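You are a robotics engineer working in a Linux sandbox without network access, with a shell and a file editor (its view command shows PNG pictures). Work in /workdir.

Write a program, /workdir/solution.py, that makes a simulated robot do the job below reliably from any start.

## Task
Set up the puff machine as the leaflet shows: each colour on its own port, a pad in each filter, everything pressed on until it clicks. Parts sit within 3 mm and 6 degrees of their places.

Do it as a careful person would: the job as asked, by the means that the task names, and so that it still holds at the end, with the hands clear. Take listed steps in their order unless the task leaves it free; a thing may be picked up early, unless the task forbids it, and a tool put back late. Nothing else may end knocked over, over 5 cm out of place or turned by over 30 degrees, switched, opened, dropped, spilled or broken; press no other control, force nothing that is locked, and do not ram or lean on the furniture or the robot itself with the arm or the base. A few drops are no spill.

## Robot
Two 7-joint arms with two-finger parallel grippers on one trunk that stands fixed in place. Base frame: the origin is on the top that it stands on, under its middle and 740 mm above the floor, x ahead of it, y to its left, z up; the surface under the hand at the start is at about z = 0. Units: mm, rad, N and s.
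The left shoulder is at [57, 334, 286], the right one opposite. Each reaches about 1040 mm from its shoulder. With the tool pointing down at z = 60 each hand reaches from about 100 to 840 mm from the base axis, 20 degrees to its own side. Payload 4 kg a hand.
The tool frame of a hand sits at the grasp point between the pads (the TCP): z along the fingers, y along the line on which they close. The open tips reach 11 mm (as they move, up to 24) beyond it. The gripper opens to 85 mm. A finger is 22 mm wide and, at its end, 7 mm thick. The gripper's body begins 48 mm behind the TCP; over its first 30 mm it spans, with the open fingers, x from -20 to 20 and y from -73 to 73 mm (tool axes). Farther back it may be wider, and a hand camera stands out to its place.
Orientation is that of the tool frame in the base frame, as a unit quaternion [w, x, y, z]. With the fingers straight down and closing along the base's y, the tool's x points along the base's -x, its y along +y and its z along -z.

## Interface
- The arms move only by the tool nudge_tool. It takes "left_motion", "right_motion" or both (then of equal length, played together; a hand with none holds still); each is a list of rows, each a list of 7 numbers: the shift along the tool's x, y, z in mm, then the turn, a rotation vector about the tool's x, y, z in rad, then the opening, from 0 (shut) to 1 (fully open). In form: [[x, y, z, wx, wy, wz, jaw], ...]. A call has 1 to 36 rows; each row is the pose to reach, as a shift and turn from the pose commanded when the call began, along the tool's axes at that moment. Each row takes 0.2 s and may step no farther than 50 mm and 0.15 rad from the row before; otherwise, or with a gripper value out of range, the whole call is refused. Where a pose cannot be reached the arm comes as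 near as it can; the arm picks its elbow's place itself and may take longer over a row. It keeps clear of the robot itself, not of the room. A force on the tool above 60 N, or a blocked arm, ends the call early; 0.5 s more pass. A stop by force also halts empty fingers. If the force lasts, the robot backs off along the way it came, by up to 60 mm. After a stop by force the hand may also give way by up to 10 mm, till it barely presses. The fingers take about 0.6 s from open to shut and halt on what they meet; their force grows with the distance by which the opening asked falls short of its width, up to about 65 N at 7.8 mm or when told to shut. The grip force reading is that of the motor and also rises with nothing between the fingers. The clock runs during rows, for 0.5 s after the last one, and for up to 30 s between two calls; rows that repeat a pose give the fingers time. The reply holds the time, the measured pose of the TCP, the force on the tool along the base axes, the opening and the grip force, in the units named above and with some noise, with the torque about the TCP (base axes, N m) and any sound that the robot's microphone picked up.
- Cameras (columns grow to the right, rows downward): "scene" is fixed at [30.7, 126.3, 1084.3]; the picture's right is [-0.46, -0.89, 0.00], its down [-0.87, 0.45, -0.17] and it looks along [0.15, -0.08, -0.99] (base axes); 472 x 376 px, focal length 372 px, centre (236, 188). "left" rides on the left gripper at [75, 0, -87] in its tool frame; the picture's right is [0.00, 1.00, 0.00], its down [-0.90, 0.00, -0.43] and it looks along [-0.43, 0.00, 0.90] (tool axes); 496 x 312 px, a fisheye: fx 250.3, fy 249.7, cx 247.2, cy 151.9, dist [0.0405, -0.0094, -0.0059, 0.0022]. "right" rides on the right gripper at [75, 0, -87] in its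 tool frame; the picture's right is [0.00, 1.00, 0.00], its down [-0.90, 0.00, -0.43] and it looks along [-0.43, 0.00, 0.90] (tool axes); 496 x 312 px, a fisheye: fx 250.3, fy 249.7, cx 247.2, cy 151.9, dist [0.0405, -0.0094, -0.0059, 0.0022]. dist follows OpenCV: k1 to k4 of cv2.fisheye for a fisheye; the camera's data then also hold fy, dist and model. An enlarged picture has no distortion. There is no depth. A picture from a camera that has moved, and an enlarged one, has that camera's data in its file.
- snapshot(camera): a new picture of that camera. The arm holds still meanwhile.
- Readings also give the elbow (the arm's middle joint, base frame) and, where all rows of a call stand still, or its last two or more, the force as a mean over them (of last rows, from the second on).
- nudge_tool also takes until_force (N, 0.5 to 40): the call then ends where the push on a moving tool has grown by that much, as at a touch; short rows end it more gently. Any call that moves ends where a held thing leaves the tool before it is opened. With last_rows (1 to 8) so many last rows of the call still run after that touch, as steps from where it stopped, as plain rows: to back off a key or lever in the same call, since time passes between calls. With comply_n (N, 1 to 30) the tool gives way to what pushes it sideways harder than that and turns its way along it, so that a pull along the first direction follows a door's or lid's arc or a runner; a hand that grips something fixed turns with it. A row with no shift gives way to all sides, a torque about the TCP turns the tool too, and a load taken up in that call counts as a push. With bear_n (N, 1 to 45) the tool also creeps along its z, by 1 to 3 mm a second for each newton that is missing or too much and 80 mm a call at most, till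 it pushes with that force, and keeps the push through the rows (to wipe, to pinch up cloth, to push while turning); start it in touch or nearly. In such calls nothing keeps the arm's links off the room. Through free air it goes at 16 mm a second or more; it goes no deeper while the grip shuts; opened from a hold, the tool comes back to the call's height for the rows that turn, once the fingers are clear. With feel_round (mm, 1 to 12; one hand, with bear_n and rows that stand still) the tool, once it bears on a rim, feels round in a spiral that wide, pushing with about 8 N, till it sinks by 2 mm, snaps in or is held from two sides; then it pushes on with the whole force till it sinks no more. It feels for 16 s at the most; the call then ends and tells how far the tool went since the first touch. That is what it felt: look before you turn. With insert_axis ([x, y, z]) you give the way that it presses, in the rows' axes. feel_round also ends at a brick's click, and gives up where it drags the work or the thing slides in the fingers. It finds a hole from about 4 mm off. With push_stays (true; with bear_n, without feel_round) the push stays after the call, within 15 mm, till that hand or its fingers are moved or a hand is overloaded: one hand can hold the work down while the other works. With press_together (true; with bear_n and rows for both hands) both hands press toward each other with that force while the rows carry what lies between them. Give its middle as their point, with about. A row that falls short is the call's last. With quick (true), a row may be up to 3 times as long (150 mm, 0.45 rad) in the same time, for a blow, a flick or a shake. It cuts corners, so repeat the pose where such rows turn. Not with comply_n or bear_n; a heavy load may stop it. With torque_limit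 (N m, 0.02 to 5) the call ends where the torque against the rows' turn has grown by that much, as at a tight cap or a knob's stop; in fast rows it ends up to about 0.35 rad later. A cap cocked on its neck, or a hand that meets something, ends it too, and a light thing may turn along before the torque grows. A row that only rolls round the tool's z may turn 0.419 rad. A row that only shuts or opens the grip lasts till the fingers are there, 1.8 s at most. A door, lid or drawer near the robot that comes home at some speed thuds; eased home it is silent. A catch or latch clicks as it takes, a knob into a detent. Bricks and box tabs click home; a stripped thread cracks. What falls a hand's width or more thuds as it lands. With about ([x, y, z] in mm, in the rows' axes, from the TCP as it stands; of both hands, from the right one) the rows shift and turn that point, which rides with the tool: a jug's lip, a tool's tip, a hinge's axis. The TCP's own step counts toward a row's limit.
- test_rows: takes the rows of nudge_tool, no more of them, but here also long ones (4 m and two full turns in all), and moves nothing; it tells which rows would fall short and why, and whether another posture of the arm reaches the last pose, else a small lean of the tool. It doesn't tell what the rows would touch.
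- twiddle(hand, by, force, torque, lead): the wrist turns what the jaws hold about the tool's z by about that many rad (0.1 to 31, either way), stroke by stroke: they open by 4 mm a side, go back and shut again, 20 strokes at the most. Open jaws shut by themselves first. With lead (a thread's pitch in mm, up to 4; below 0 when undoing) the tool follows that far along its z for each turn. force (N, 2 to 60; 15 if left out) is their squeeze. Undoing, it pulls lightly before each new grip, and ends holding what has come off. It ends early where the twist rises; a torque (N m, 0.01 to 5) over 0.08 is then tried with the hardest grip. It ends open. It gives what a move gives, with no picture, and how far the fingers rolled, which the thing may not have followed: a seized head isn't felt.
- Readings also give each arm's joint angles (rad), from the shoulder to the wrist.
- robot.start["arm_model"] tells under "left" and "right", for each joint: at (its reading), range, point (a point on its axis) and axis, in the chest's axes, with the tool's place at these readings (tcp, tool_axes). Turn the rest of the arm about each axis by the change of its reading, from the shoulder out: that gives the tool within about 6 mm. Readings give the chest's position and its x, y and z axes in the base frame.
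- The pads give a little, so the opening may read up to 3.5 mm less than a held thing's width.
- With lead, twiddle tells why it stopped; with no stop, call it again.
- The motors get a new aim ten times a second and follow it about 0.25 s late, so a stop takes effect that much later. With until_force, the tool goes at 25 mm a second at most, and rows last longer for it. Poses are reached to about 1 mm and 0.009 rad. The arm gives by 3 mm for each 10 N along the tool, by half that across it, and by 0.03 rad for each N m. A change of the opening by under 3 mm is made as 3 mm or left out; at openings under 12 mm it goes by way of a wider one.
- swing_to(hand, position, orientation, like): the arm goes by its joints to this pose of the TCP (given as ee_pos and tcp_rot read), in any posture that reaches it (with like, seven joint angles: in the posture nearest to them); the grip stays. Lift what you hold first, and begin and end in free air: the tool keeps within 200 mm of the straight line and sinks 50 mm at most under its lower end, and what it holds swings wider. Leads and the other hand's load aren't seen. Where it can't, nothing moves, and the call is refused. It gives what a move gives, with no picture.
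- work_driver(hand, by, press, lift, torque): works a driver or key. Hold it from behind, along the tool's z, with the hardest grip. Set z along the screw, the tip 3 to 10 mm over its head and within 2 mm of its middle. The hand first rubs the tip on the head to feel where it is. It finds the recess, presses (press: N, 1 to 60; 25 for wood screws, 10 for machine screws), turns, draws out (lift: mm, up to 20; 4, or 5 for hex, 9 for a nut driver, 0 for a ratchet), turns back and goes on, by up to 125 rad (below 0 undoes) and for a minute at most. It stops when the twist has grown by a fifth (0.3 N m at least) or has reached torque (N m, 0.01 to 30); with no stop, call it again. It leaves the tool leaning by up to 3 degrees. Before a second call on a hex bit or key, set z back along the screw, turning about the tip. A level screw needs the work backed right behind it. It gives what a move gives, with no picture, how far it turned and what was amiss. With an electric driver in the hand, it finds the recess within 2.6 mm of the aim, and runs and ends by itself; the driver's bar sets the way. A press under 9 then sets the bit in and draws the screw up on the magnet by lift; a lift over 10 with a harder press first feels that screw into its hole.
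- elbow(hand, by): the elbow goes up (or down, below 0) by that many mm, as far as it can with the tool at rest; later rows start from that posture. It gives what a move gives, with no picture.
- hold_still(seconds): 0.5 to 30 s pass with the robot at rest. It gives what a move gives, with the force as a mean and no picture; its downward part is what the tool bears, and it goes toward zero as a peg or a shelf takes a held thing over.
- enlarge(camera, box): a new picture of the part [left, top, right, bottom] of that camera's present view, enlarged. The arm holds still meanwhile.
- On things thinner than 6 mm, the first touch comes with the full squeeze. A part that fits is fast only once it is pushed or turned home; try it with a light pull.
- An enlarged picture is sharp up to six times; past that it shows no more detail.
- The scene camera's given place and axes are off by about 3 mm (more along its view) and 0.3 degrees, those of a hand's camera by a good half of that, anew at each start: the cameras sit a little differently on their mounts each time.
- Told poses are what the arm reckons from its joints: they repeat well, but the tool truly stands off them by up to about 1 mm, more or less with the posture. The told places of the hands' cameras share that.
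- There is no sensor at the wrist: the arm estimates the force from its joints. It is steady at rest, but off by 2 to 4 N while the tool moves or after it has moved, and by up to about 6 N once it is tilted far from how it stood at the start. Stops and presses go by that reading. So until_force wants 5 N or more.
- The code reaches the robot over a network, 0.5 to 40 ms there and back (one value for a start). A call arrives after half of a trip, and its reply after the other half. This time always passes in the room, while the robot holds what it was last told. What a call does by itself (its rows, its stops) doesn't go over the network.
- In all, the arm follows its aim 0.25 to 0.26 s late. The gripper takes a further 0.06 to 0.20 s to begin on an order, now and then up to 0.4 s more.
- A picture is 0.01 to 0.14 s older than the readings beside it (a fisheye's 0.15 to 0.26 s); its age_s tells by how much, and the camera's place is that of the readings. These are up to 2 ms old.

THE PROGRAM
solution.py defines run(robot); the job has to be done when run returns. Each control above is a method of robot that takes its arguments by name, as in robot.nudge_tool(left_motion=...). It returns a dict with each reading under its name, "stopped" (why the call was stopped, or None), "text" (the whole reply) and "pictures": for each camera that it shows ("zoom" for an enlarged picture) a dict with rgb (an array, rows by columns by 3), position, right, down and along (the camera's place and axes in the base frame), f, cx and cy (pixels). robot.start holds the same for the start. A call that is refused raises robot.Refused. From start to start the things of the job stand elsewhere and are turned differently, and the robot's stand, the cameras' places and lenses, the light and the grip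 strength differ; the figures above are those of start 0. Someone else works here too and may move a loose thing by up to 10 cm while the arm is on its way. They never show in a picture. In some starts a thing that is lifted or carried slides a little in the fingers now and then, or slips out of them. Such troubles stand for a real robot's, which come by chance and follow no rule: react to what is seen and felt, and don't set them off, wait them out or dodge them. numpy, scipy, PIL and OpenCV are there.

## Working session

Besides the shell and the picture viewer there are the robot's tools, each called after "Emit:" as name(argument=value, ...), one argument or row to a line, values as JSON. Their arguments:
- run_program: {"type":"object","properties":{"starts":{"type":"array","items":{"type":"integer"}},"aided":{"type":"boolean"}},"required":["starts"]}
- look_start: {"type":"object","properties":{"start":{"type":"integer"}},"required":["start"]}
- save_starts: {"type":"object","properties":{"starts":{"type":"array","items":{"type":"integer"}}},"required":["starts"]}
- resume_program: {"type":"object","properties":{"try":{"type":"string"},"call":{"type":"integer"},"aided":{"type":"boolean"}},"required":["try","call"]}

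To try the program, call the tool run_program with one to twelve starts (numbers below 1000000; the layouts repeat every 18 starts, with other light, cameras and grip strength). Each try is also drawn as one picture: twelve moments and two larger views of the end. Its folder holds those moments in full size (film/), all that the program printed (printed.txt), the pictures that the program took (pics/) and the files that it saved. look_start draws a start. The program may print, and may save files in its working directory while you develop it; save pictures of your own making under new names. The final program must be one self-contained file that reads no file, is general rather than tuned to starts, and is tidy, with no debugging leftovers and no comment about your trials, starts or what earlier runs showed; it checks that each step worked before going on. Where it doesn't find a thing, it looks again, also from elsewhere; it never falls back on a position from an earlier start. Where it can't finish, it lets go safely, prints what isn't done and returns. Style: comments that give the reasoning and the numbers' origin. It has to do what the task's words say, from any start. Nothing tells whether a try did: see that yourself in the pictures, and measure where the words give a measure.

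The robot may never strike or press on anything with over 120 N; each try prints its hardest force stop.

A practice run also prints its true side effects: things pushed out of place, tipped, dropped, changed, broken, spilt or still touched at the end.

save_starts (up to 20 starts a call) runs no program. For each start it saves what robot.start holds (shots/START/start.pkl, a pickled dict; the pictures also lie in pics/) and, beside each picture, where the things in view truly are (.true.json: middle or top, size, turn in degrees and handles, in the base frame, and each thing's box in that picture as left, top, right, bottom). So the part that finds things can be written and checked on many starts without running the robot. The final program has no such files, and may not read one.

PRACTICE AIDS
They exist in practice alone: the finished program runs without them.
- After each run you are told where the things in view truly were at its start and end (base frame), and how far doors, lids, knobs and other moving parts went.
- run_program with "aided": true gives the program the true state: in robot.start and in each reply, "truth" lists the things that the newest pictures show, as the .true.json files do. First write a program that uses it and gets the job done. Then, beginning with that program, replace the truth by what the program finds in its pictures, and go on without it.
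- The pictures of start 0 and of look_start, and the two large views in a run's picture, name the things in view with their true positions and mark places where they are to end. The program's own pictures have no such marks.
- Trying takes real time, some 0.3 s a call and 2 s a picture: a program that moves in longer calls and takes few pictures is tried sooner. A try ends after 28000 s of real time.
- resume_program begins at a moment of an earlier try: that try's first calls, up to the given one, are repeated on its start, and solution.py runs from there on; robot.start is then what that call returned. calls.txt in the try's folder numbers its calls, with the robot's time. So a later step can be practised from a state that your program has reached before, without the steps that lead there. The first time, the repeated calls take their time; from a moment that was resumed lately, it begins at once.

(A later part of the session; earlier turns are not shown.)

```bash
cd /workdir && cat src/i_survey.py; cat dev/x_log.py dev/x_run.py dev/state.py dev/sub.py dev/build.py
```

```text
# ---------------------------------------------------------------- learning what is where

# The leaflet's steps in its order: the kind and the colour of the port that it goes over.
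STEPS = [(kind, colour) for kind in ("cup", "pad", "cover", "seal", "e-cigarette") for colour in ("red", "green")]
STEPS.append(("flow tube", "white"))


def own_colour(kind, port_colour):
    return "white" if kind in KINDS["white"] else port_colour


class Survey(Scene):
    """Finds the fixtures and the parts, and finds again what has been moved or dropped."""

    def start_up(self):
        """Both hands straight up over the tallest thing (the leaflet, 265 mm), then to rest."""
        for hand in self.hands:
            position, axes = hand.pose
            hand.go(np.r_[position[:2], max(position[2], 385)], axes)
        for hand in sorted(self.hands, key=lambda hand: -hand.outward * hand.pose[0][1]):
            # A hand starts at its roll joint's limit, at either end of the range.
            position, axes = hand.pose
            roll = hand.angles[6]
            axes = axes @ about_z(-np.sign(roll) * max(abs(roll) - 1.6, 0))
            if not hand.swing(position, axes):
                hand.go(position, axes)
            self.travel(hand, *hand.forward(self.rests[hand])[2:], make_room=False)

    def panorama(self, hand, station):
        """Four snapshots all round from one place; the camera slants, so they cover the table."""
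        heading = np.arctan2(*(station - hand.shoulder)[1::-1])
        poses = [about_z(heading + (k + 0.5) * np.pi / 2) @ DOWN for k in range(4)]
        roll = hand.joints(*hand.pose)[0][6]
        views = []
        for axes in sorted(poses, key=lambda axes: -np.sign(roll) * hand.joints(station, axes)[0][6]):
            self.travel(hand, station, axes)
            views.append(self.snapshot(hand))
        return views

    @staticmethod
    def balance(hand, views):
        """Most of what the camera sees is the grey table, which gives its colour cast."""
        points = table_grid(10)[25:70, 50:130].copy()
        pixels = np.vstack([view.sample(view.picture["rgb"], points)[view.sample(view.free, points) > 0.99]
                            for view in views]) + 1.0
        hand.colour_cast = np.median(pixels / pixels.mean(axis=1, keepdims=True), axis=0)
        for view in views:
            view.balance(hand.colour_cast)

    def find_fixtures(self):
        """Returns the snapshots that it took."""
        views, found = [], None
        for x, y in ((400, 170), (520, 60), (280, 100)):
            for hand in self.hands:
                views += self.panorama(hand, np.array([x, y * hand.outward, 400.0]))
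                self.balance(hand, [view for view in views if view.hand is hand])
            found = find_machine(views)
            if found is None:
                continue
            machine, ports = found
            leaflet = find_leaflet(views, machine)
            self.fixtures = [machine] + ([leaflet] if leaflet else [])
            self.fixtures += find_blocks(views, self.fixtures)
            self.stacks = {colour: [Thing("port", colour, foot)] for colour, foot in ports.items()}
            if len(self.fixtures) == 4:
                break
        if not self.fixtures:
            raise Trouble("the machine was not found")
        self.table_axes = self.fixtures[0].axes[:, :2]
        known = np.vstack([fixture.corners() for fixture in self.fixtures] + [380 * EY, -380 * EY, 520 * EX])
        self.indoors = np.vstack([self.indoors, find_table(views, self.fixtures, known)])
        return views

    def calibrate_cameras(self, views):
        """Also places the ports exactly, and the machine's body by them."""
        machine, ports = self.fixtures[0], [stack[0] for stack in self.stacks.values()]
        tops = np.array([port.at(14) for port in ports])
        found = []
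        for hand in self.hands[::-1]:
            space, poses = self.obstacles(hand), []
            # High enough to pass over e-cigarettes in the blocks, which aren't placed yet.
            for distance, rolls in ((235, (1, 4, 7, 10)), (370, (2, 8))):
                positions, axes, angles, costs = self.vantages(hand, tops.mean(axis=0), distance)
                for roll in rolls:
                    tried = {k: costs[k] + abs(k % 12 - roll) + self.crowding(space, hand, angles[k], FULL_GAP, False)
                             for k in range(len(costs))
                             if abs(k % 12 - roll) <= 1 and costs[k] < np.inf and positions[k][2] > 140}
                    k = min(tried, key=tried.get, default=None)
                    if k is not None and tried[k] < np.inf:
                        poses.append((angles[k][6], positions[k], axes[k]))
            if len(poses) < 3:
                continue
            close, side = [], np.sign(hand.joints(*hand.pose)[0][6])
            for _, position, axes in sorted(poses, key=lambda pose: -side * pose[0]):
                self.travel(hand, position, axes)
                close.append(self.close_up(hand, tops, 26))
            found.append(calibrate(hand, close, ports))
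            views.append(self.snapshot(hand))
        if not found:
            raise Trouble("no hand gets over the machine")
        for port, measured in zip(ports, zip(*found)):
            port.foot = np.mean([each.foot for each in measured], axis=0)
        for view in views:
            view.correct(view.hand.camera_error)
        # The ports stand on the body's middle line, the outer ones 35 mm from its ends.
        first, *_, last = sorted((port.foot for port in ports), key=lambda foot: foot @ machine.axes[:, 0])
        machine = Fixture("machine", [*(first + last)[:2] / 2, np.arctan2(*(last - first)[1::-1])])
        machine.size[0] = apart(first, last) / 2 + 35.5
        self.fixtures[0] = machine
        pale = [np.log(view.rgb.min(axis=2) + 4) for view in views]
        self.fixtures = [Fixture("block", settle_outline(views, pale, old.place, block_outline, (3, 2, 2), 0.3)[0])
                         if old.kind == "block" else old for old in self.fixtures]

    def missing(self, colour):
        """The kinds of this colour of which not all are known."""
        held = [hand.load for hand in self.hands if hand.load]
        return [kind for kind in KINDS[colour] if (2 if kind == "pad" else 1) > sum(
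            (thing.kind, thing.colour) == (kind, colour) for thing in self.things() + held)]

    def note(self, thing):
        """Takes a part in; a record of it at another place is out of date then."""
        same = [old for old in self.loose if (old.kind, old.colour) == (thing.kind, thing.colour)]
        if thing.kind not in self.missing(thing.colour):
            if not same:
                return
            self.loose.remove(min(same, key=lambda old: apart(old.middle, thing.middle)))
        self.loose.append(thing)
        self.indoors = np.vstack([self.indoors, thing.middle - thing.shape.radius, thing.middle + thing.shape.radius])

    def in_block(self, thing):
        return thing.kind in IN_BLOCK and thing.tilt < 0.1 and thing.bottom < 24 and any(
            fixture.kind == "block" and fixture.carries(thing.foot) for fixture in self.fixtures)

    def rested(self, thing, view, without=()):
        """The size in one picture gives the height to some 3 mm; what it rests on gives it exactly.

        Of poses that match about as well, the plainer one is taken: flat on a top, then leaning.
        """
        others = [other for other in self.things() if other not in without]
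        blockers = Space(view.robot_solids + self.solids(without))
        if self.in_block(thing):
            return fit(thing.turned(EZ).lowered(IN_BLOCK[thing.kind], view), view, blockers,
                       (4, 2.5, 1.5, 1, 0.8), loose=(3, 3, 0.1), wobble=0.015)
        slender = thing.kind in IN_BLOCK        # one picture hardly tells its slope toward the camera

        def unpropped(pose):
            return blockers.distance(skin(pose.solids(), 5), 5).min() > 3

        options = []
        if thing.bottom > 4:
            afloat = polish(thing, view, blockers)
            options.append((-0.1 * unpropped(afloat), afloat))
        for floor in floors_under(thing.middle, view, others, self.fixtures):
            if not slender and (thing.bottom - floor > 15 or (floor - thing.bottom > 15 and floor > 0)):
                continue
            leaning = polish(fit(thing.lowered(floor, view), view, blockers, floor=floor), view, blockers, floor)
            stable = min(abs(np.degrees(leaning.tilt) - tilt) for tilt in RESTS[thing.kind]) < 6
            options.append((0.04 if stable or not unpropped(leaning) else -0.06, leaning))
            if abs(leaning.axis[2]) > 0.9:
                options.append((0.12, fit(leaning.turned(EZ * leaning.axis[2]).lowered(floor, view), view, blockers,
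                                          wobble=1e-4, floor=floor)))
            if abs(leaning.axis[2]) < 0.25 or slender:
                foot, top = view.at_height(view.project(leaning.ends), floor + thing.shape.radius)
                lying = thing.put((foot + top - thing.shape.length * unit(top - foot)) / 2, top - foot)
                options.append((0.12, fit(lying, view, blockers, floor=floor, square_to=EZ)))
        # No part lies inside a pad; what seems to, lies on it.
        pads = [other for other in others if other.kind == "pad"]
        best = max(options, key=lambda pair: pair[0] + pair[1].quality - 0.3 * any(
            apart(pad.middle, pair[1].middle) < 20 and pair[1].bottom < pad.middle[2] + 3 for pad in pads))[1]
        return best.turned(-best.axis) if best.kind == "pad" and best.axis[2] < 0 else best     # its faces are alike

    def take_in(self, view, spot, colour, radius=45):
        """Recognises what the picture shows of the colour near the spot."""
        tried = []
        for _ in range(4):
            near = [(area, point) for point, area in blobs(view, colour, self.things(), self.fixtures)
                    if apart(point, spot) < radius + np.sqrt(area) / 2 and all(apart(point, p) > 4 for p in tried)]
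            if not near:
                break
            point = max(near, key=lambda pair: pair[0])[1]
            tried.append(point)
            thing = recognise(view, point, colour, KINDS[colour], self.things(), self.fixtures)
            if thing and view.frames(thing.middle, 10):
                self.note(self.rested(thing, view))

    def look_at_block(self, block, unlike=()):
        """Finds what stands in its holes; returns where the camera was."""
        holes = block.origin + np.outer(BLOCK_HOLES, block.axes[:, 0])
        # From its side, so that the things in it don't hide each other.
        ends = [block.origin + 300 * EZ + side * 140 * block.axes[:, 0] for side in (-1, 1)]
        hand = self.approach(block.origin + 50 * EZ, 330, [*ends, *unlike])
        view = self.close_up(hand, np.vstack([holes + 24 * EZ, holes + 108 * EZ]), 22)
        for colour in KINDS:
            for kind in set(self.missing(colour)) & set(IN_BLOCK):
                blockers = Space(view.robot_solids + self.solids())
                tried = [fit(Thing(kind, colour, hole + IN_BLOCK[kind] * EZ), view, blockers, (4, 2.5, 1.5, 1, 0.8),
                             loose=(3, 3, 0.1), wobble=0.01) for hole in holes]
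                painted = [thing for thing in tried if thing.quality > 0.4 and (colour == "white" or np.median(tint(
                    view.sample(view.rgb, np.linspace(thing.at(35), thing.at(85), 9)[None]), colour)) > 0.15)]
                if painted:
                    self.note(max(painted, key=lambda thing: thing.quality))
        return view.eye

    def follow_up(self, views, colours, visited):
        """Goes to look closely at what the snapshots show of missing parts."""
        for colour in colours:
            while self.missing(colour):
                seen = [blob for view in views for blob in blobs(view, colour, self.things(), self.fixtures)]
                points = np.array([point for point, _ in seen])
                options = []
                for point, area in seen:
                    eyes = [eye for old, old_colour, eye in visited if old_colour == colour and apart(old, point) < 25]
                    # A part lies still in all views; ghosts of tall or far things don't.
                    votes = min((np.linalg.norm(points - point, axis=1) < 15).sum(), 3)
                    reach = min(apart(point, hand.shoulder) for hand in self.hands)
                    if len(eyes) < 2 and reach < 1000 and point[0] > 0 and self.outdoors(point) < 200:
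                        unlike_pad = abs(np.log(area / 950)) if colour == "white" else -np.log(area) / 8
                        options.append((3 * len(eyes) - votes + unlike_pad + self.outdoors(point) / 100, point, eyes))
                if not options or sum(old_colour == colour for _, old_colour, _ in visited) > 14:
                    break
                _, point, eyes = min(options, key=lambda option: option[0])
                visited.append((point, colour, point + 300 * EZ))
                try:
                    hand = self.approach(point, 290, eyes)
                except Trouble:
                    continue
                view = self.close_up(hand, point, 72)
                visited[-1] = (point, colour, view.eye)
                for each in KINDS:
                    if self.missing(each):
                        self.take_in(view, point, each)

    def survey(self):
        self.start_up()
        views = self.find_fixtures()
        self.choose_rests()
        self.calibrate_cameras(views)
        for block in self.fixtures:
            if block.kind == "block":
                self.look_at_block(block)
        self.follow_up(views, KINDS, [])
        self.choose_rests()

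    def follow_block(self, block):
        """Looks where the block stands now, in case someone has moved it; returns its record."""
        view = self.snapshot(self.approach(block.origin, 400))
        others = [fixture for fixture in self.fixtures if fixture is not block]
        for seen in find_blocks([view], others):
            if 6 < apart(seen.origin, block.origin) < 130 and view.frames(seen.corners() + seen.top * EZ).all():
                self.loose = [thing for thing in self.loose if not block.carries(thing.foot)]
                self.fixtures = others + [seen]
                return seen
        return block

    def look_at_stack(self, port):
        """Checks that what lies loose in its cup is still there, and finds what has fallen onto it."""
        stack = self.stacks[port]
        top = stack[-1].at(stack[-1].shape.length)
        view = self.close_up(self.approach(top, 230), top, 70)
        if stack[-1].kind == "pad" and colour_share(stack[-1], view, Space(view.robot_solids)) < 0.2:
            self.last_seen["pad"] = stack.pop().middle
        for colour in KINDS:
            if colour != "white" or self.missing(colour):
                self.take_in(view, view.at_height(view.project(top), 14), colour, 60)

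    def search(self, kind, colour, near=None):
        """Looks for a missing part: where it was last, then in the blocks, then all over the table."""
        machine, visited, eyes = self.fixtures[0], [], []

        def look_round(spot):
            view = self.snapshot(self.approach(spot, 400, eyes[-1:]))
            eyes.append(view.eye)
            self.follow_up([view], [colour], visited)

        def look_in(block):
            block = self.follow_block(block)
            eye = self.look_at_block(block)
            if kind in self.missing(colour):
                self.look_at_block(block, [eye])

        blocks = [block for block in self.fixtures if block.kind == "block" and kind in IN_BLOCK]
        looks = [(look_in, block) for block in blocks]
        if near is not None:
            first = [look for look in looks if look[1].carries(near)]
            first += [(self.look_at_stack, port) for port, stack in self.stacks.items() if apart(stack[0].foot, near) < 40]
            looks = first + [(look_round, near * (1, 1, 0))] * 2 + [look for look in looks if look not in first]
        looks += [(look_round, machine.origin + machine.axes @ (x, y, 0))
                  for x in (0, -280, 280, -520, 520) for y in (-130, 130)]
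        for look, where in looks:
            if kind in self.missing(colour):
                with contextlib.suppress(Trouble):      # what one place doesn't show, the next may
                    look(where)

class Recorder:
    """dev: logs replies for offline replay"""
    def __init__(s,robot):
        s.r=robot; s.start=robot.start; s.Refused=robot.Refused; s.log=[s.strip(robot.start)]; s.truth={}; s.states=[]; s.see(robot.start)
    def see(s,r):
        T=r.get('truth',[]); names={t['name'] for t in T if t['name'] not in ('filter pad','parts block')}
        s.truth={k:v for k,v in s.truth.items() if k[0] not in names}
        for t in T: s.truth[(t['name'],tuple(t['centre']))]=t
    def strip(s,r):
        r=dict(r); r['pictures']={k:{a:b for a,b in p.items() if a!='rgb'} for k,p in r.get('pictures',{}).items()}; return r
    def __getattr__(s,n):
        def f(**k):
            try: r=getattr(s.r,n)(**k)
            except s.Refused as e:
                print('REFUSED',n,e); s.log.append({'refused':str(e),'control':n}); raise
            s.log.append({**s.strip(r),'control':n,'args':k}); s.see(r)
            if r.get('stopped') and not k.get('until_force') and not k.get('feel_round'): print('   stop:',len(s.log)-1,r['stopped'][:110])
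            return r
        return f
    def save(s):
        import pickle; pickle.dump(s.log,open('log.pkl','wb')); pickle.dump(s.states,open('states.pkl','wb'))
def truth_of(rec,th):
    name={'cup':'filter cup','cover':'filter cover'}.get(th.kind,th.kind); name={'pad':'filter pad','flow tube':'flow tube'}.get(th.kind,f'{th.colour} {name}')
    T=[t for t in rec.truth.values() if t['name']==name]
    return min(T,key=lambda t:apart(t['centre'],th.middle)) if T else None
def against(rec,th):
    t=truth_of(rec,th); s=f'{th} q{th.quality:.2f} tilt {np.degrees(th.tilt):.0f}'
    return s+(f"/{t['tilt']} d{(th.middle-t['centre']).round(1).tolist()}" if t else f' at {th.middle.round(1).tolist()}')

def trace(job,rec):
    import time
    def wrap(name,after):
        f=getattr(job,name)
        def g(*a,**k):
            k0=len(rec.log); r=f(*a,**k); after(r,k0,*a); return r
        setattr(job,name,g)
    def slant(p): return round(np.degrees(np.arctan2(p.axis[0],-p.axis[2])),1)
    def lean(axes): return round(np.degrees(np.arccos(-axes[2,2])))
    wrap('measure',lambda r,k0,*a: print(f'  [{k0}] seen',against(rec,r),file=LOG))
    wrap('take',lambda h,k0,*a: print(f'  [{k0}] took {h.load} {h.side} slant {slant(h.load)} lean {lean(h.pose[1])} gap {h.gap} open {a[1].opening:.0f} cost {a[1].cost:.1f} foot {h.load.foot.round(1)}',file=LOG))
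    def ml(r,k0,h,v):
        held=h.load.carried(*h.pose); print(f'  [{k0}] load slant {slant(h.load)} foot {h.load.foot.round(1)} gap {h.gap}',against(rec,held),file=LOG)
    wrap('measure_load',ml)
    def aim(s,k0,h,c):
        foot=s.position+s.axes@h.load.foot; print(f'  [{k0}] aim lean {lean(s.axes)} socket-port {(foot-job.stacks[c][0].foot)[:2].round(1)}',file=LOG); job._st=s
    wrap('aim',aim)
    def curve(k0,h):
        z=job._st.position if h.load else np.array([0,0,job._deep+4])
        return ' '.join(f"{r[h.side+'_ee_pos'][2]-z[2]:.1f}:{r[h.side+'_force'][2]:.0f}({r[h.side+'_force'][0]:.0f},{r[h.side+'_force'][1]:.0f})"+('*' if 'snap' in r['text'] else '') for r in rec.log[k0:] if 'clock' in r)
    def ins(r,k0,h,*a):
        for k in range(k0,len(rec.log)):
            r=rec.log[k]; ar=r.get('args',{})
            if ar.get('until_force') or ar.get('feel_round'): print(f"  [{k}] {'feel' if ar.get('feel_round') else 'touch'} at",(np.array(r[h.side+'_ee_pos'])-job._st.position).round(1),r['stopped'] if ar.get('feel_round') else '',file=LOG)
    wrap('insert',ins)
    _s=job.stance
    wrap('press',lambda r,k0,h,*a: setattr(job,'_deep',a[1]) or print(f'  [{k0}] press',curve(k0-2,h),file=LOG))
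    wrap('inspect',lambda r,k0,*a: print(f'  [{k0}] inspect',r and against(rec,r),r and (r.foot-job.seat(r.kind,a[2]).foot).round(1),(truth_of(rec,job.seat(a[1],a[2])) or {}).get('centre'),file=LOG))
    wrap('set_down',lambda r,k0,*a: print(f'[{k0}] set down {job.loose[-1]} at {job.loose[-1].middle.round()}'))
    wrap('search',lambda r,k0,*a: print(f'[{k0}..{len(rec.log)}] search',a[:2]))
    def sv(r,k0):
        print('cams',[h.camera_error.round(4).tolist() for h in job.hands],[f.kind for f in job.fixtures],{c:s[0].foot.round(1).tolist() for c,s in job.stacks.items()},file=LOG)
        k=job.indoors@job.table_axes; print('table',(np.array([k.min(0),k.max(0)])@job.table_axes.T)[:,:2].round().tolist(),'rests',[round(a[0],1) for a in job.rests.values()],file=LOG)
        for th in job.loose: print('  ',against(rec,th),file=LOG)
    wrap('survey',sv)
    wrap('attempt',lambda r,k0,*a: print(f'[{k0}..{len(rec.log)}] done',a,'t',job.hands[0].readings['clock'],file=LOG))
    th=lambda t:(t.kind,t.colour,t.foot.copy(),t.axis.copy(),t.quality)
    def snap(name):
        f=getattr(job,name)
        def g(*a,**k):
            rec.states.append(dict(name=name,k=len(rec.log),args=[th(x) if isinstance(x,Thing) else x.side if isinstance(x,Hand) else x if isinstance(x,str) else None for x in a],
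                fix=[(x.kind,x.place,x.size) for x in job.fixtures],loose=[th(t) for t in job.loose],stacks={c:[th(t) for t in s] for c,s in job.stacks.items()},indoors=job.indoors,axes=job.table_axes,
                rests=list(job.rests.values()),readings={a:b for a,b in job.hands[0].readings.items() if a not in('pictures','arm_model','truth','text')},cams=[(h.camera_error,h.colour_cast) for h in job.hands],
                loads=[(h.load and th(h.load),h.opening,h.hold and (th(h.hold.part),h.hold.width,h.hold.opening,h.hold.gap,h.hold.cost,h.hold.fitting)) for h in job.hands],last_seen=dict(job.last_seen)))
            try: return f(*a,**k)
            except Trouble as e:
                if name in('attempt','clear_away','recover'):
                    print(f'[..{len(rec.log)}] TROUBLE',e,file=LOG); rec.troubles.append(str(e)[:25])
                    if len(rec.troubles)>13 or rec.troubles[-4:]==[rec.troubles[-1]]*4: raise Abort(e)
                raise
        setattr(job,name,g)
    for n in('attempt','clear_away','measure','measure_load','inspect','recover','search','aim'): snap(n)

class Abort(Exception): pass
def run(robot):
    import time
    global LOG
    LOG=open('trace.txt','w')
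    rec=Recorder(robot); job=Job(rec); t=time.process_time(); trace(job,rec)
    rec.troubles=[]
    try: work(job)
    except Abort as e: print('ABORTED',e)
    finally:
        rec.save(); print('cpu',round(time.process_time()-t),'snaps',sum('snap' in r.get('text','') for r in rec.log),'swings',sum(r.get('control')=='swing_to' for r in rec.log)); LOG.close()
# states(run): the saved states; job_at(run,state): a Job as it was then; job.robot replays from there
exec(open('/workdir/dev/grab.py').read())
def states(run): return pickle.load(open(f'/workdir/runs/{run}/states.pkl','rb'))
mk=lambda t:Thing(*t[:4]).rated(t[4])
def job_at(run,d,fake=None):
    fake=fake or Fake(run); fake.k=d['k']-1; job=Job(fake); job.fake=fake
    for k,p,s in d['fix']: x=Fixture(k,p); x.size=s; job.fixtures.append(x)
    job.loose=[mk(t) for t in d['loose']]; job.stacks={c:[mk(t) for t in s] for c,s in d['stacks'].items()}; job.indoors=d['indoors']; job.table_axes=d['axes']
    job.rests=dict(zip(job.hands,d['rests'])); job.hands[0].readings.update(d['readings']); job.last_seen=dict(d['last_seen'])
    for h,(e,c),(l,o,hold) in zip(job.hands,d['cams'],d['loads']):
        h.camera_error,h.colour_cast=e,c; h.load=l and mk(l); h.opening=o; h.hold=hold and Hold(mk(hold[0]),*hold[1:])
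    return job
def view_at(job,k):
    r=job.fake.reply(k); h=job.hands[r['args']['camera']=='right']
    v=View(list(r['pictures'].values())[0],h,h.solids_in_own_view()+job.other(h).solids()+ROBOT_BASE); v.truth=r.get('truth',[]); return v
def true_name(th):
    name={'cup':'filter cup','cover':'filter cover'}.get(th.kind,th.kind); return {'pad':'filter pad','flow tube':'flow tube'}.get(th.kind,f'{th.colour} {name}')
def versus(th,truth):
    T=[t for t in truth if t['name']==true_name(th)]; s=f'q{th.quality:.2f} tilt {np.degrees(th.tilt):.1f}'
    if not T: return s
    t=min(T,key=lambda t:np.linalg.norm(t['centre']-th.middle)); return s+f"/{t['tilt']} d{(th.middle-t['centre']).round(1).tolist()}"
def sub(f,a,b,n=1):
    f='/workdir/'+f; s=open(f).read(); assert s.count(a)==n,(f,a,s.count(a)); open(f,'w').write(s.replace(a,b))
def between(f,a,b,new):
    f='/workdir/'+f; s=open(f).read(); i=s.index(a); j=s.index(b,i) if b else len(s); open(f,'w').write(s[:i]+new+s[j:])
import sys,glob
# build.py [extra dev files]: joins src/*.py (and the extras) into solution.py
parts=[open(f).read() for f in sorted(glob.glob('/workdir/src/*.py'))]+[open(f).read() for f in sys.argv[1:]]
open('/workdir/solution.py','w').write(''.join(parts))
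```

```bash
cd /workdir && ls runs | tail -30; for r in runs/019_start3 runs/019_start1; do echo == $r; cat $r/trace.txt | cut -c1-230 | head -120; done; cat dev/grab.py dev/mlstat.py
```

```text
008_start0
009_start0
010_start0
010_start13
010_start2
011_start13
011_start2
012_start1
013_start2
013_start3
013_start4
013_start5
013_start6
013_start8
014_start0
014_start5
015_start1
015_start2
015_start3
015_start5
016_start0
017_start0
018_start1
018_start2
018_start3
018_start5
019_start1
019_start2
019_start3
019_start5
== runs/019_start3
cams [[1.3084, -0.3944, 1.6854, 0.0018, 0.0005, -0.001], [0.6413, -0.9413, -2.7384, -0.0012, 0.0022, -0.0009]] ['machine', 'leaflet', 'block', 'block'] {'red': [316.1, -8.1, 42.0], 'green': [316.0, 77.7, 42.0], 'white': [316.2, -8
table [[753.0, -636.0], [-157.0, 643.0]] rests [np.float64(1.2), np.float64(-1.2)]
   green e-cigarette q0.51 tilt 0/0 d[1.7, -0.5, -0.0]
   red e-cigarette q0.77 tilt 0/0 d[2.9, -0.7, -0.0]
   flow tube q0.83 tilt 0/0 d[2.7, -0.7, -0.0]
   red cover q0.87 tilt 0/0 d[1.7, -0.4, -0.5]
   red cup q0.86 tilt 0/0 d[1.9, -0.3, -0.5]
   pad q0.88 tilt 0/0 d[1.6, -0.1, 0.0]
   red seal q0.85 tilt 90/90 d[1.3, -0.6, 0.4]
   green cover q0.89 tilt 0/0 d[2.1, -0.6, -0.5]
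   green cup q0.80 tilt 34/34 d[1.6, -0.6, 0.1]
   green seal q0.88 tilt 90/90 d[0.8, -0.0, -0.6]
   pad q0.70 tilt 0/0 d[1.1, -0.5, 0.0]
  [123] seen red cup q0.85 tilt 0/0 d[0.2, -0.8, -0.5]
  [119] took red cup right slant 0.1 lean 0 gap 49.3 open 66 cost 1.3 foot [ 0.3  0.  31.3]
  [132] load slant 0.0 foot [ 0.6 -0.2 31.9] gap 49.3 red cup q0.80 tilt 0/0 d[0.4, -0.4, -1.1]
  [129] aim lean 0 socket-port [-0.7 -0. ]
  [135] press 16.0:1(0,-2) 5.5:-3(1,-1) 5.5:1(1,-4) 5.5:6(-0,-6) 5.5:7(0,-5) 5.2:11(-0,-5) 4.7:15(-1,-6) 4.2:19(-3,-6) 4.0:22(-2,-7) 3.5:26(-4,-8) 3.2:28(-4,-8) -1.0:22(-4,-7)*
  [133] touch at [-0.4 -0.8 16. ] 
  [134] touch at [ 0.2 -0.6  5.5] 
  [148] inspect red cup q0.87 tilt 1/0 d[0.4, -0.2, -0.2] [-0.9  0.1  0. ] [315.0, -8.0, 59.0]
[119..150] done ('cup', 'red') t 273.3
  [154] seen green cup q0.77 tilt 34/34 d[0.2, -0.5, 0.2]
  [150] took green cup right slant -30.2 lean 14 gap 49.3 open 66 cost 2.9 foot [14.6  0.  29.8]
  [163] load slant -30.1 foot [14.4 -0.8 31.1] gap 49.3 green cup q0.69 tilt 0/0 d[0.7, -0.8, -0.5]
  [160] aim lean 30 socket-port [-0.5 -0.3]
  [166] press 16.7:2(1,-0) 5.6:-6(1,-0) 6.0:-3(-0,-2) 6.0:3(-0,-3) 6.0:8(-1,-4) 5.9:12(-1,-4) 5.4:15(-2,-5) 4.6:18(-2,-5) 4.4:21(-2,-5) 4.0:24(-2,-6) 3.6:26(-2,-6) -0.5:26(-3,-5)*
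  [164] touch at [ 0.2  0.5 16.7] 
  [165] touch at [ 0.3 -0.1  5.6] 
  [179] inspect green cup q0.84 tilt 0/0 d[0.6, -0.3, -0.5] [-0.4 -0.1 -0.3] [315.0, 78.0, 59.0]
[150..181] done ('cup', 'green') t 311.4
  [185] seen pad q0.81 tilt 0/0 d[-0.0, -0.5, -0.0]
  [181] took pad right slant -0.1 lean 0 gap 39.5 open 56 cost 2.5 foot [-0.3  0.  30.3]
  [194] load slant -0.1 foot [-0.1 -0.1 30.8] gap 39.5 pad q0.85 tilt 1/0 d[0.2, -0.5, -1.9]
  [191] aim lean 0 socket-port [-0.4 -0.1]
  [195] touch at [ 0.4 -0.6 10. ] 
  [196] touch at [ 0.5 -0.2 -0.3] 
  [199] inspect pad q0.95 tilt 0/0 d[0.7, -0.2, -10.7] [-0.4 -0.1  0.3] [316.0, -9.0, 162.0]
[181..201] done ('pad', 'red') t 338.5
  [205] seen pad q0.61 tilt 0/0 d[1.0, -0.3, -0.0]
  [201] took pad right slant -29.8 lean 30 gap 39.9 open 56 cost 4.8 foot [13.3  0.  29.5]
  [214] load slant -29.7 foot [12.8 -0.2 30.3] gap 39.9 pad q0.88 tilt 0/0 d[0.3, 0.0, -0.6]
  [211] aim lean 30 socket-port [-0.7  0.5]
  [215] touch at [-0.7  0.3  9.3] 
  [216] touch at [ 0.8 -0.4 -0.5] 
  [220] inspect pad q0.92 tilt 0/0 d[0.3, -0.4, 0.2] [ 0.3 -0.1  0.2] [316.0, 78.0, 75.0]
[201..222] done ('pad', 'green') t 368.5
  [229] seen red cover q0.88 tilt 0/0 d[1.7, -0.7, -0.5]
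  [222] took red cover left slant 0.3 lean 0 gap 52.1 open 68 cost 1.9 foot [-0.   0.  23.8]
  [238] load slant 0.5 foot [ 0.2 -0.8 24.4] gap 52.1 red cover q0.89 tilt 0/0 d[1.8, -1.0, -0.2]
  [235] aim lean 0 socket-port [ 1.  -0.2]
  [241] press 9.9:2(-0,-1) 0.6:2(-0,-1) 0.5:6(-1,-0) 0.4:10(-2,1) 0.4:15(-2,2) 0.3:19(-3,3) 0.2:23(-4,4) -0.7:25(-4,4)*
  [239] touch at [-0.2  0.2  9.9] 
  [240] touch at [ 0.1 -0.2  0.6] 
  [250] inspect red cover q0.84 tilt 0/0 d[2.1, -0.4, -0.8] [ 1.  -0.3 -0.6] [315.0, -8.0, 83.0]
[222..252] done ('cover', 'red') t 413.1
  [256] seen green cover q0.88 tilt 0/0 d[2.0, -0.8, -0.5]
  [252] took green cover left slant -0.5 lean 0 gap 52.1 open 68 cost 1.1 foot [ 0.2  0.  24.8]
  [265] load slant -0.0 foot [ 0.7 -1.9 25.4] gap 52.1 green cover q0.88 tilt 0/0 d[1.9, 0.4, -0.7]
  [262] aim lean 0 socket-port [0.9 0.1]
  [268] press 10.5:1(0,-2) 0.1:5(-1,-0) 0.0:8(-1,1) -1.1:12(-2,2)*
  [266] touch at [-0.3  0.3 10.5] 
  [267] touch at [ 0.2 -0.   0.1] 
  [273] inspect green cover q0.87 tilt 0/0 d[2.1, -0.3, -0.6] [ 1.1  0.  -0.4] [315.0, 78.0, 83.0]
[252..275] done ('cover', 'green') t 440.4
  [281] seen red seal q0.84 tilt 90/90 d[0.7, -0.9, 0.4]
  [275] took red seal left slant 60.0 lean 30 gap 16.1 open 35 cost 5.7 foot [-18.2   0.   32.2]
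  [291] load slant 60.2 foot [-19.3  -1.3  31.8] gap 16.1 red seal q0.62 tilt 0/0 d[0.8, -0.5, -2.1]
  [287] aim lean 60 socket-port [-0.1  0.2]
  [292] touch at [-0.6  0.1 13.8] 
  [293] touch at [-0.6 -0.6  4.9] 
  [301] press 15.0:1(-1,-2) 4.9:1(-1,-2) 4.8:4(-1,-2) 4.8:8(-0,-1) 4.7:12(-1,-0) 4.4:15(-0,-0) 3.8:18(-1,0) 2.8:20(-2,1) 0.8:19(-1,1) -0.5:22(-2,2)*
  [311] inspect red seal q0.57 tilt 2/0 d[1.4, -0.5, -0.3] [ 0.8 -0.3 -0.1] [315.0, -8.0, 101.0]
[275..313] done ('seal', 'red') t 503.2
  [319] seen green seal q0.84 tilt 90/90 d[0.8, 0.0, -0.6]
  [313] took green seal right slant 60.1 lean 30 gap 16.4 open 35 cost 4.7 foot [-18.9   0.   32. ]
  [328] load slant 54.4 foot [-21.6  -0.6  35.9] gap 16.4 green seal q0.67 tilt 6/2 d[0.1, -0.2, -2.2]
  [331] load slant 54.4 foot [-21.7  -0.2  35.7] gap 16.4 green seal q0.66 tilt 0/3 d[-0.3, -0.4, -2.1]
  [325] aim lean 54 socket-port [-0.2 -1.1]
  [332] touch at [-0.2 -0.2 13.5] 
  [333] touch at [-0.6  0.6  4.2] 
  [341] press 13.2:0(-1,-1) 6.1:2(0,-2) 6.1:5(1,-3) 6.1:8(-0,-2) 6.0:12(-1,-3) 5.8:14(-0,-3) 5.4:17(-1,-4) 5.0:20(-2,-5) 4.1:20(-2,-5) 4.1:25(-3,-6) 4.1:28(-4,-6) 4.0:32(-4,-6) 2.3:32(-4,-6) -0.4:30(-3,-4)*
  [355] inspect green seal q0.39 tilt 3/1 d[0.5, -0.3, -0.9] [ 0.   0.2 -0.7] [315.0, 78.0, 101.0]
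[313..357] done ('seal', 'green') t 569.9
  [361] seen red e-cigarette q0.68 tilt 0/0 d[1.0, -0.9, -0.0]
  [357] took red e-cigarette right slant -15.1 lean 15 gap 9.4 open 25 cost 1.6 foot [16.8  0.  95.3]
  [370] load slant -15.2 foot [17.   0.6 95.7] gap 9.4 red e-cigarette q0.82 tilt 0/1 d[0.3, -0.1, -0.1]
  [367] aim lean 15 socket-port [-0.9  0. ]
  [373] press 18.4:0(0,-1) 11.1:0(-0,-2) 9.2:2(-0,-2) 8.3:3(0,-2) 5.8:2(-2,-2) 4.7:5(-2,-1) 3.9:6(-2,-3) 3.4:9(-1,-3) 0.1:8(-2,-1)*
  [371] touch at [ 0.1  0.  18.4] 
  [372] touch at [ 0.4  0.  11.1] 
  [383] inspect red e-cigarette q0.88 tilt 0/0 d[-0.2, -0.4, -2.1] [-1.7 -0.6 -1.4] [315.0, -8.0, 152.0]
[357..385] done ('e-cigarette', 'red') t 602.6
  [392] seen green e-cigarette q0.85 tilt 1/0 d[1.9, -0.1, -0.0]
  [385] took green e-cigarette left slant -15.2 lean 16 gap 9.4 open 25 cost 1.7 foot [17.1  0.  94.8]
  [401] load slant -16.9 foot [18.4 -0.1 90.6] gap 9.4 green e-cigarette q0.80 tilt 2/1 d[2.6, -0.2, 3.3]
  [398] aim lean 17 socket-port [0.8 0.2]
  [405] press 15.6:0(-0,-1) 8.1:-0(0,-0) 8.0:4(-0,0) 7.9:9(-0,0) 7.1:11(-0,1) 3.8:8(0,1)*
  [402] touch at [-0.8  0.4 18.8] 
  [403] touch at [ 0.5  0.3 15.6] 
  [404] feel at [ 0.9 -0.5  8.1] stopped in row 1 (left hand): it sank and bears again, or is held from two sides; the commanded pose is now the measured one
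  [412] inspect green e-cigarette q0.92 tilt 1/1 d[0.9, -0.5, -2.4] [-1.   0.1 -1.7] [315.0, 78.0, 152.0]
[385..414] done ('e-cigarette', 'green') t 645.0
  [419] seen flow tube q0.71 tilt 0/0 d[1.3, -0.4, -0.0]
  [414] took flow tube right slant 0.0 lean 0 gap 21.7 open 38 cost 1.7 foot [-0.5  0.  97.9]
  [428] load slant -0.9 foot [ 0.9 -1.4 97.7] gap 21.7 flow tube q0.71 tilt 1/1 d[0.2, -0.4, 0.0]
  [425] aim lean 1 socket-port [-0.7 -0.3]
  [431] press 16.0:0(-0,-1) 3.8:-3(0,-1) 3.8:3(-1,-3) 3.8:8(-1,-4) 3.7:12(-1,-3) 1.7:10(-1,-4) -0.2:12(-1,-3)*
  [429] touch at [-0.1 -0.4 16. ] 
  [430] touch at [ 0.  -0.4  3.8] 
  [439] inspect flow tube q0.80 tilt 1/0 d[0.5, -0.2, 0.2] [-1.5  0.3 -0.1] [315.0, -84.0, 90.0]
[414..441] done ('flow tube', 'white') t 679.7
== runs/019_start1
cams [[1.6585, -0.9267, 1.1402, -0.0011, -0.002, 0.0005], [0.4692, 0.1866, -1.1354, -0.0009, 0.006, -0.0019]] ['machine', 'leaflet', 'block', 'block'] {'red': [265.5, -58.4, 42.0], 'green': [265.5, 27.4, 42.0], 'white': [265.6, -1
table [[715.0, -681.0], [-163.0, 587.0]] rests [np.float64(0.9), np.float64(-1.2)]
   green e-cigarette q0.66 tilt 0/0 d[1.0, 0.4, -0.0]
   red e-cigarette q0.50 tilt 0/0 d[-0.6, -0.2, -0.0]
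   flow tube q0.69 tilt 1/0 d[1.0, -0.3, 0.0]
   red cover q0.78 tilt 0/0 d[-0.1, -0.9, -0.5]
   red cup q0.81 tilt 0/0 d[-0.3, 0.4, -0.5]
   pad q0.75 tilt 0/0 d[0.1, -0.0, -0.0]
   red seal q0.87 tilt 89/90 d[-2.6, -1.1, -5.5]
   pad q0.64 tilt 0/0 d[0.1, -0.4, 0.0]
   green cover q0.84 tilt 0/0 d[0.3, 0.2, -0.5]
   green cup q0.75 tilt 36/34 d[0.5, -1.0, 0.6]
   green seal q0.91 tilt 90/90 d[0.6, 0.5, -0.6]
  [121] seen red cup q0.86 tilt 0/0 d[0.4, -0.3, -0.5]
  [115] took red cup left slant -0.5 lean 0 gap 49.6 open 66 cost 2.0 foot [-0.   0.  31.3]
  [130] load slant -0.9 foot [-0.1 -0.4 31.7] gap 49.6 red cup q0.83 tilt 0/1 d[1.3, -1.2, -0.3]
  [127] aim lean 1 socket-port [ 0.5 -0.3]
  [133] press 16.8:-1(-1,0) 4.4:-2(-0,1) 4.4:1(-1,2) 4.3:5(-2,1) 4.3:10(-2,4) 4.0:13(-3,3) 3.1:17(-4,5) -0.0:14(-3,4)*
  [131] touch at [-0.2  0.7 16.8] 
  [132] touch at [-0.1 -0.1  4.4] 
  [142] inspect red cup q0.86 tilt 2/1 d[1.0, -0.9, -0.0] [0.3 0.1 1.2] [265.0, -58.0, 60.0]
[115..144] done ('cup', 'red') t 278.6
  [150] seen green cup q0.78 tilt 34/34 d[0.1, -1.3, 0.1]
  [144] took green cup right slant -30.1 lean 11 gap 49.6 open 66 cost 3.4 foot [13.9  0.  30.1]
  [159] load slant -29.9 foot [14.1  0.4 30.9] gap 49.6 green cup q0.68 tilt 0/0 d[-0.7, -0.3, 0.3]
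  [156] aim lean 30 socket-port [-0.5  0.5]
  [162] press 17.0:0(1,0) 9.0:0(0,2) 9.0:5(-1,-1) 8.4:9(-1,-2) 7.7:11(-2,-3) 5.2:11(-1,-2) 5.2:14(-1,-3) 4.9:18(-2,-4) 4.7:22(-2,-3) 4.3:26(-2,-4) 3.7:29(-2,-4) 2.9:27(-4,-5) -0.4:30(-2,-5)*
  [160] touch at [ 0.   0.6 17. ] 
  [161] touch at [-0.3 -0.5  9. ] 
  [176] inspect green cup q0.77 tilt 1/0 d[-0.5, -0.3, -0.7] [-1.1  0.4 -0.5] [265.0, 28.0, 59.0]
[144..178] done ('cup', 'green') t 330.4
  [184] seen pad q0.79 tilt 0/0 d[1.2, -0.8, -0.0]
  [178] took pad left slant -0.1 lean 0 gap 39.5 open 56 cost 2.8 foot [-0.1  0.  29.7]
  [193] load slant -0.0 foot [ 0.3 -1.  29.9] gap 39.5 pad q0.91 tilt 0/0 d[0.6, -0.9, 0.2]
  [190] aim lean 0 socket-port [ 0.8 -0.5]
  [194] touch at [0.2 0.7 9.7] 
  [195] touch at [0.4 0.4 0.8] 
  [199] inspect pad q0.95 tilt 0/0 d[0.5, 0.2, -83.5] [ 1.  -0.3  1.5] [265.0, -58.0, 85.0]
[178..201] done ('pad', 'red') t 366.5
  [205] seen red seal q0.77 tilt 90/90 d[1.4, -1.2, 0.4]
  [201] took red seal left slant 75.2 lean 15 gap 16.3 open 35 cost 8.4 foot [-21.4   0.   25.6]
[201..216] done ('pad', 'green') t 396.1
  [223] seen pad q0.82 tilt 0/0 d[0.9, -0.1, 0.0]
  [216] took pad right slant 0.1 lean 0 gap 39.5 open 56 cost 2.9 foot [ 0.7  0.  29.9]
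  [232] load slant 0.1 foot [ 1.  -1.  30.1] gap 39.5 pad q0.91 tilt 0/0 d[0.7, -0.5, -0.8]
  [229] aim lean 0 socket-port [-0.1  0.3]
  [233] touch at [-0.  -0.3 10.8] 
  [234] touch at [ 0.3 -0.4 -0.3] 
  [238] inspect pad q0.95 tilt 0/0 d[0.2, -0.0, -10.6] [-0.3  0.6  0.4] [265.0, 27.0, 160.0]
[216..240] done ('pad', 'green') t 433.8
  [244] seen red cover q0.81 tilt 0/0 d[0.1, -0.9, -0.5]
  [240] took red cover right slant 15.2 lean 15 gap 52.1 open 68 cost 1.7 foot [-8.9  0.  24.7]
  [253] load slant 15.1 foot [-9.3 -0.6 25.1] gap 52.1 red cover q0.86 tilt 0/0 d[0.0, -0.5, -0.5]
  [250] aim lean 15 socket-port [-0.1  0.3]
  [256] press 10.3:1(-0,0) 1.5:2(1,0) 1.4:7(0,-0) 1.2:11(0,-1) 0.3:14(-1,-2)*
  [254] touch at [ 0.3  0.1 10.3] 
  [255] touch at [-0.1 -0.4  1.5] 
  [262] inspect red cover q0.93 tilt 0/0 d[0.5, 0.1, -1.0] [-0.1  0.5  0.2] [265.0, -58.0, 84.0]
[240..264] done ('cover', 'red') t 463.2
  [270] seen green cover q0.86 tilt 0/0 d[-0.0, 0.7, -0.5]
[..275] TROUBLE the fingers shut to 0.0 mm on the green cover
[..280] TROUBLE the green cover is no longer where it was
  [285] seen green cover q0.85 tilt 0/0 d[1.0, -0.2, -0.5]
  [281] took green cover right slant -30.0 lean 30 gap 52.1 open 68 cost 2.1 foot [11.4  0.  24.2]
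  [294] load slant -29.9 foot [10.6 -0.2 25.3] gap 52.1 green cover q0.85 tilt 0/0 d[-0.2, 0.6, -0.6]
  [291] aim lean 30 socket-port [-0.5  0.9]
  [297] press 10.6:3(-0,0) 0.7:6(-1,1) 0.7:11(-1,1) 0.6:16(-0,-1) 0.4:21(-2,-1) -0.8:24(-2,-1)*
  [295] touch at [ 0.   0.9 10.6] 
  [296] touch at [-0.2  0.1  0.7] 
  [304] inspect green cover q0.77 tilt 1/0 d[-0.2, 0.5, -0.6] [-0.7  1.2 -0.4] [265.0, 28.0, 83.0]
[281..306] done ('cover', 'green') t 527.9
  [311] seen red seal q0.81 tilt 90/90 d[1.2, -0.8, 0.4]
  [306] took red seal left slant 60.1 lean 30 gap 16.3 open 35 cost 5.0 foot [-19.7   0.   32.2]
  [320] load slant 60.2 foot [-20.9  -0.9  31.9] gap 16.3 red seal q0.60 tilt 0/0 d[1.1, -0.4, 0.9]
  [317] aim lean 60 socket-port [0.1 0.6]
  [321] touch at [-0.3 -0.  13.5] 
  [322] touch at [ 0.1 -0.7  6.8] 
  [330] press 13.9:-2(-2,0) 5.2:-2(-1,0) 5.1:2(-2,1) 5.0:6(-1,1) 5.0:7(-1,-0) 4.7:12(-1,2) 4.5:15(-1,2) 3.7:17(-2,2) 3.6:21(-2,3) 1.2:19(-0,3) -0.1:21(-1,4)*
  [341] inspect red seal q0.50 tilt 3/2 d[0.9, -0.9, -0.5] [-0.1 -0.8 -0.3] [264.0, -58.0, 101.0]
[306..343] done ('seal', 'red') t 583.1
  [347] seen green seal q0.89 tilt 90/90 d[1.7, -0.7, -0.6]
[..347] TROUBLE seen from close by, the green seal has no room for the left hand
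  [354] seen red e-cigarette q0.52 tilt 1/0 d[-1.0, -0.5, -0.0]
  [348] took red e-cigarette right slant -44.8 lean 46 gap 9.7 open 25 cost 5.0 foot [57.2  0.  77. ]
[348..365] done ('seal', 'green') t 632.0
  [371] seen flow tube q0.74 tilt 0/0 d[1.1, 0.0, 0.0]
  [365] took flow tube left slant -60.0 lean 60 gap 22.0 open 38 cost 4.3 foot [74.4  0.  62.8]
[..377] TROUBLE the left hand has no clear way to [625. 350. 113.]
[..377] TROUBLE the left hand has no clear way to [625. 350. 113.]
[..377] TROUBLE the left hand has no clear way to [625. 350. 113.]
[..377] TROUBLE the left hand has no clear way to [625. 350. 113.]
# rebuilds Views of a logged run without replaying the program: views(run) -> {call: View}
exec(open('/workdir/dev/lib.py').read()); exec(open('/workdir/dev/replay.py').read())
import re,ast
def run_views(run,errors=None):
    fake=Fake(run); rd=dict(fake.log[0]); hands={s:Hand(None,rd,s) for s in('left','right')}
    if errors is None:
        line=open(fake.dir+'/trace.txt').readline(); errors=ast.literal_eval(re.search(r'\[\[.*?\]\]',line).group(0))
    for h,e in zip(hands.values(),errors): h.camera_error=np.array(e)
    V={}
    for k,r in enumerate(fake.log):
        rd.update({a:b for a,b in r.items() if a!='pictures'})
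        if k in fake.files:
            h=hands[r['args']['camera']]; o=hands['left' if h.side=='right' else 'right']
            pic=list(fake.reply(k)['pictures'].values())[0]
            v=View(pic,h,h.solids_in_own_view()+o.solids()+ROBOT_BASE); v.truth=r.get('truth',[]); v.pose=h.pose; v.gap=h.gap; V[k]=v
    for h in hands.values():
        vs=[v for v in V.values() if v.hand is h]; Survey.balance(h,[v for v in vs if v.fisheye is not None][:4])
        for v in vs: v.balance(h.colour_cast)
    return V,fake
def thing_of(t):
    n=t['name']; kind={'filter cup':'cup','filter cover':'cover','filter pad':'pad'}.get(n.replace('red ','').replace('green ',''),n.replace('red ','').replace('green ',''))
    if kind not in SHAPES: return None
    col=n.split()[0] if n.split()[0] in('red','green') else 'white'
    return Thing(kind,col,np.array(t['centre'])-SHAPES[kind].length/2*EZ)
import sys; args=sys.argv[1:]
exec(open('/workdir/dev/state.py').read())
sl=lambda p:np.degrees(np.arctan2(p.axis[0],-p.axis[2]))
kinds=args[0].split(',')
for run in sorted(r.split('/')[-2] for a in args[1:] for r in glob.glob(f'/workdir/runs/{a}*/states.pkl')):
    last=None
    for d in states(run):
        if d['name']=='attempt': last=None
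        if d['name']!='measure_load' or last: continue
        last=1; job=job_at(run,d); h=job.hands[d['args'][0]=='right']
        if h.load.kind[:3] not in kinds: continue
        v=view_at(job,d['k']-1); a=h.load; held=a.carried(*h.pose); b=versus(held,v.truth)
        job.debug=[]
        try: job.measure_load(h,v)
        except Trouble as e: print(run,d['k'],e); continue
        print(run[1:3]+run[9:],d['k'],h.side[0],a.kind[:4],f'{sl(a):.0f}',b[6:],'->',f'{sl(h.load)-sl(a):+.1f}',(h.load.middle-a.middle).round(1),versus(h.load.carried(*h.pose),v.truth),getattr(h,'dbg',''))
```

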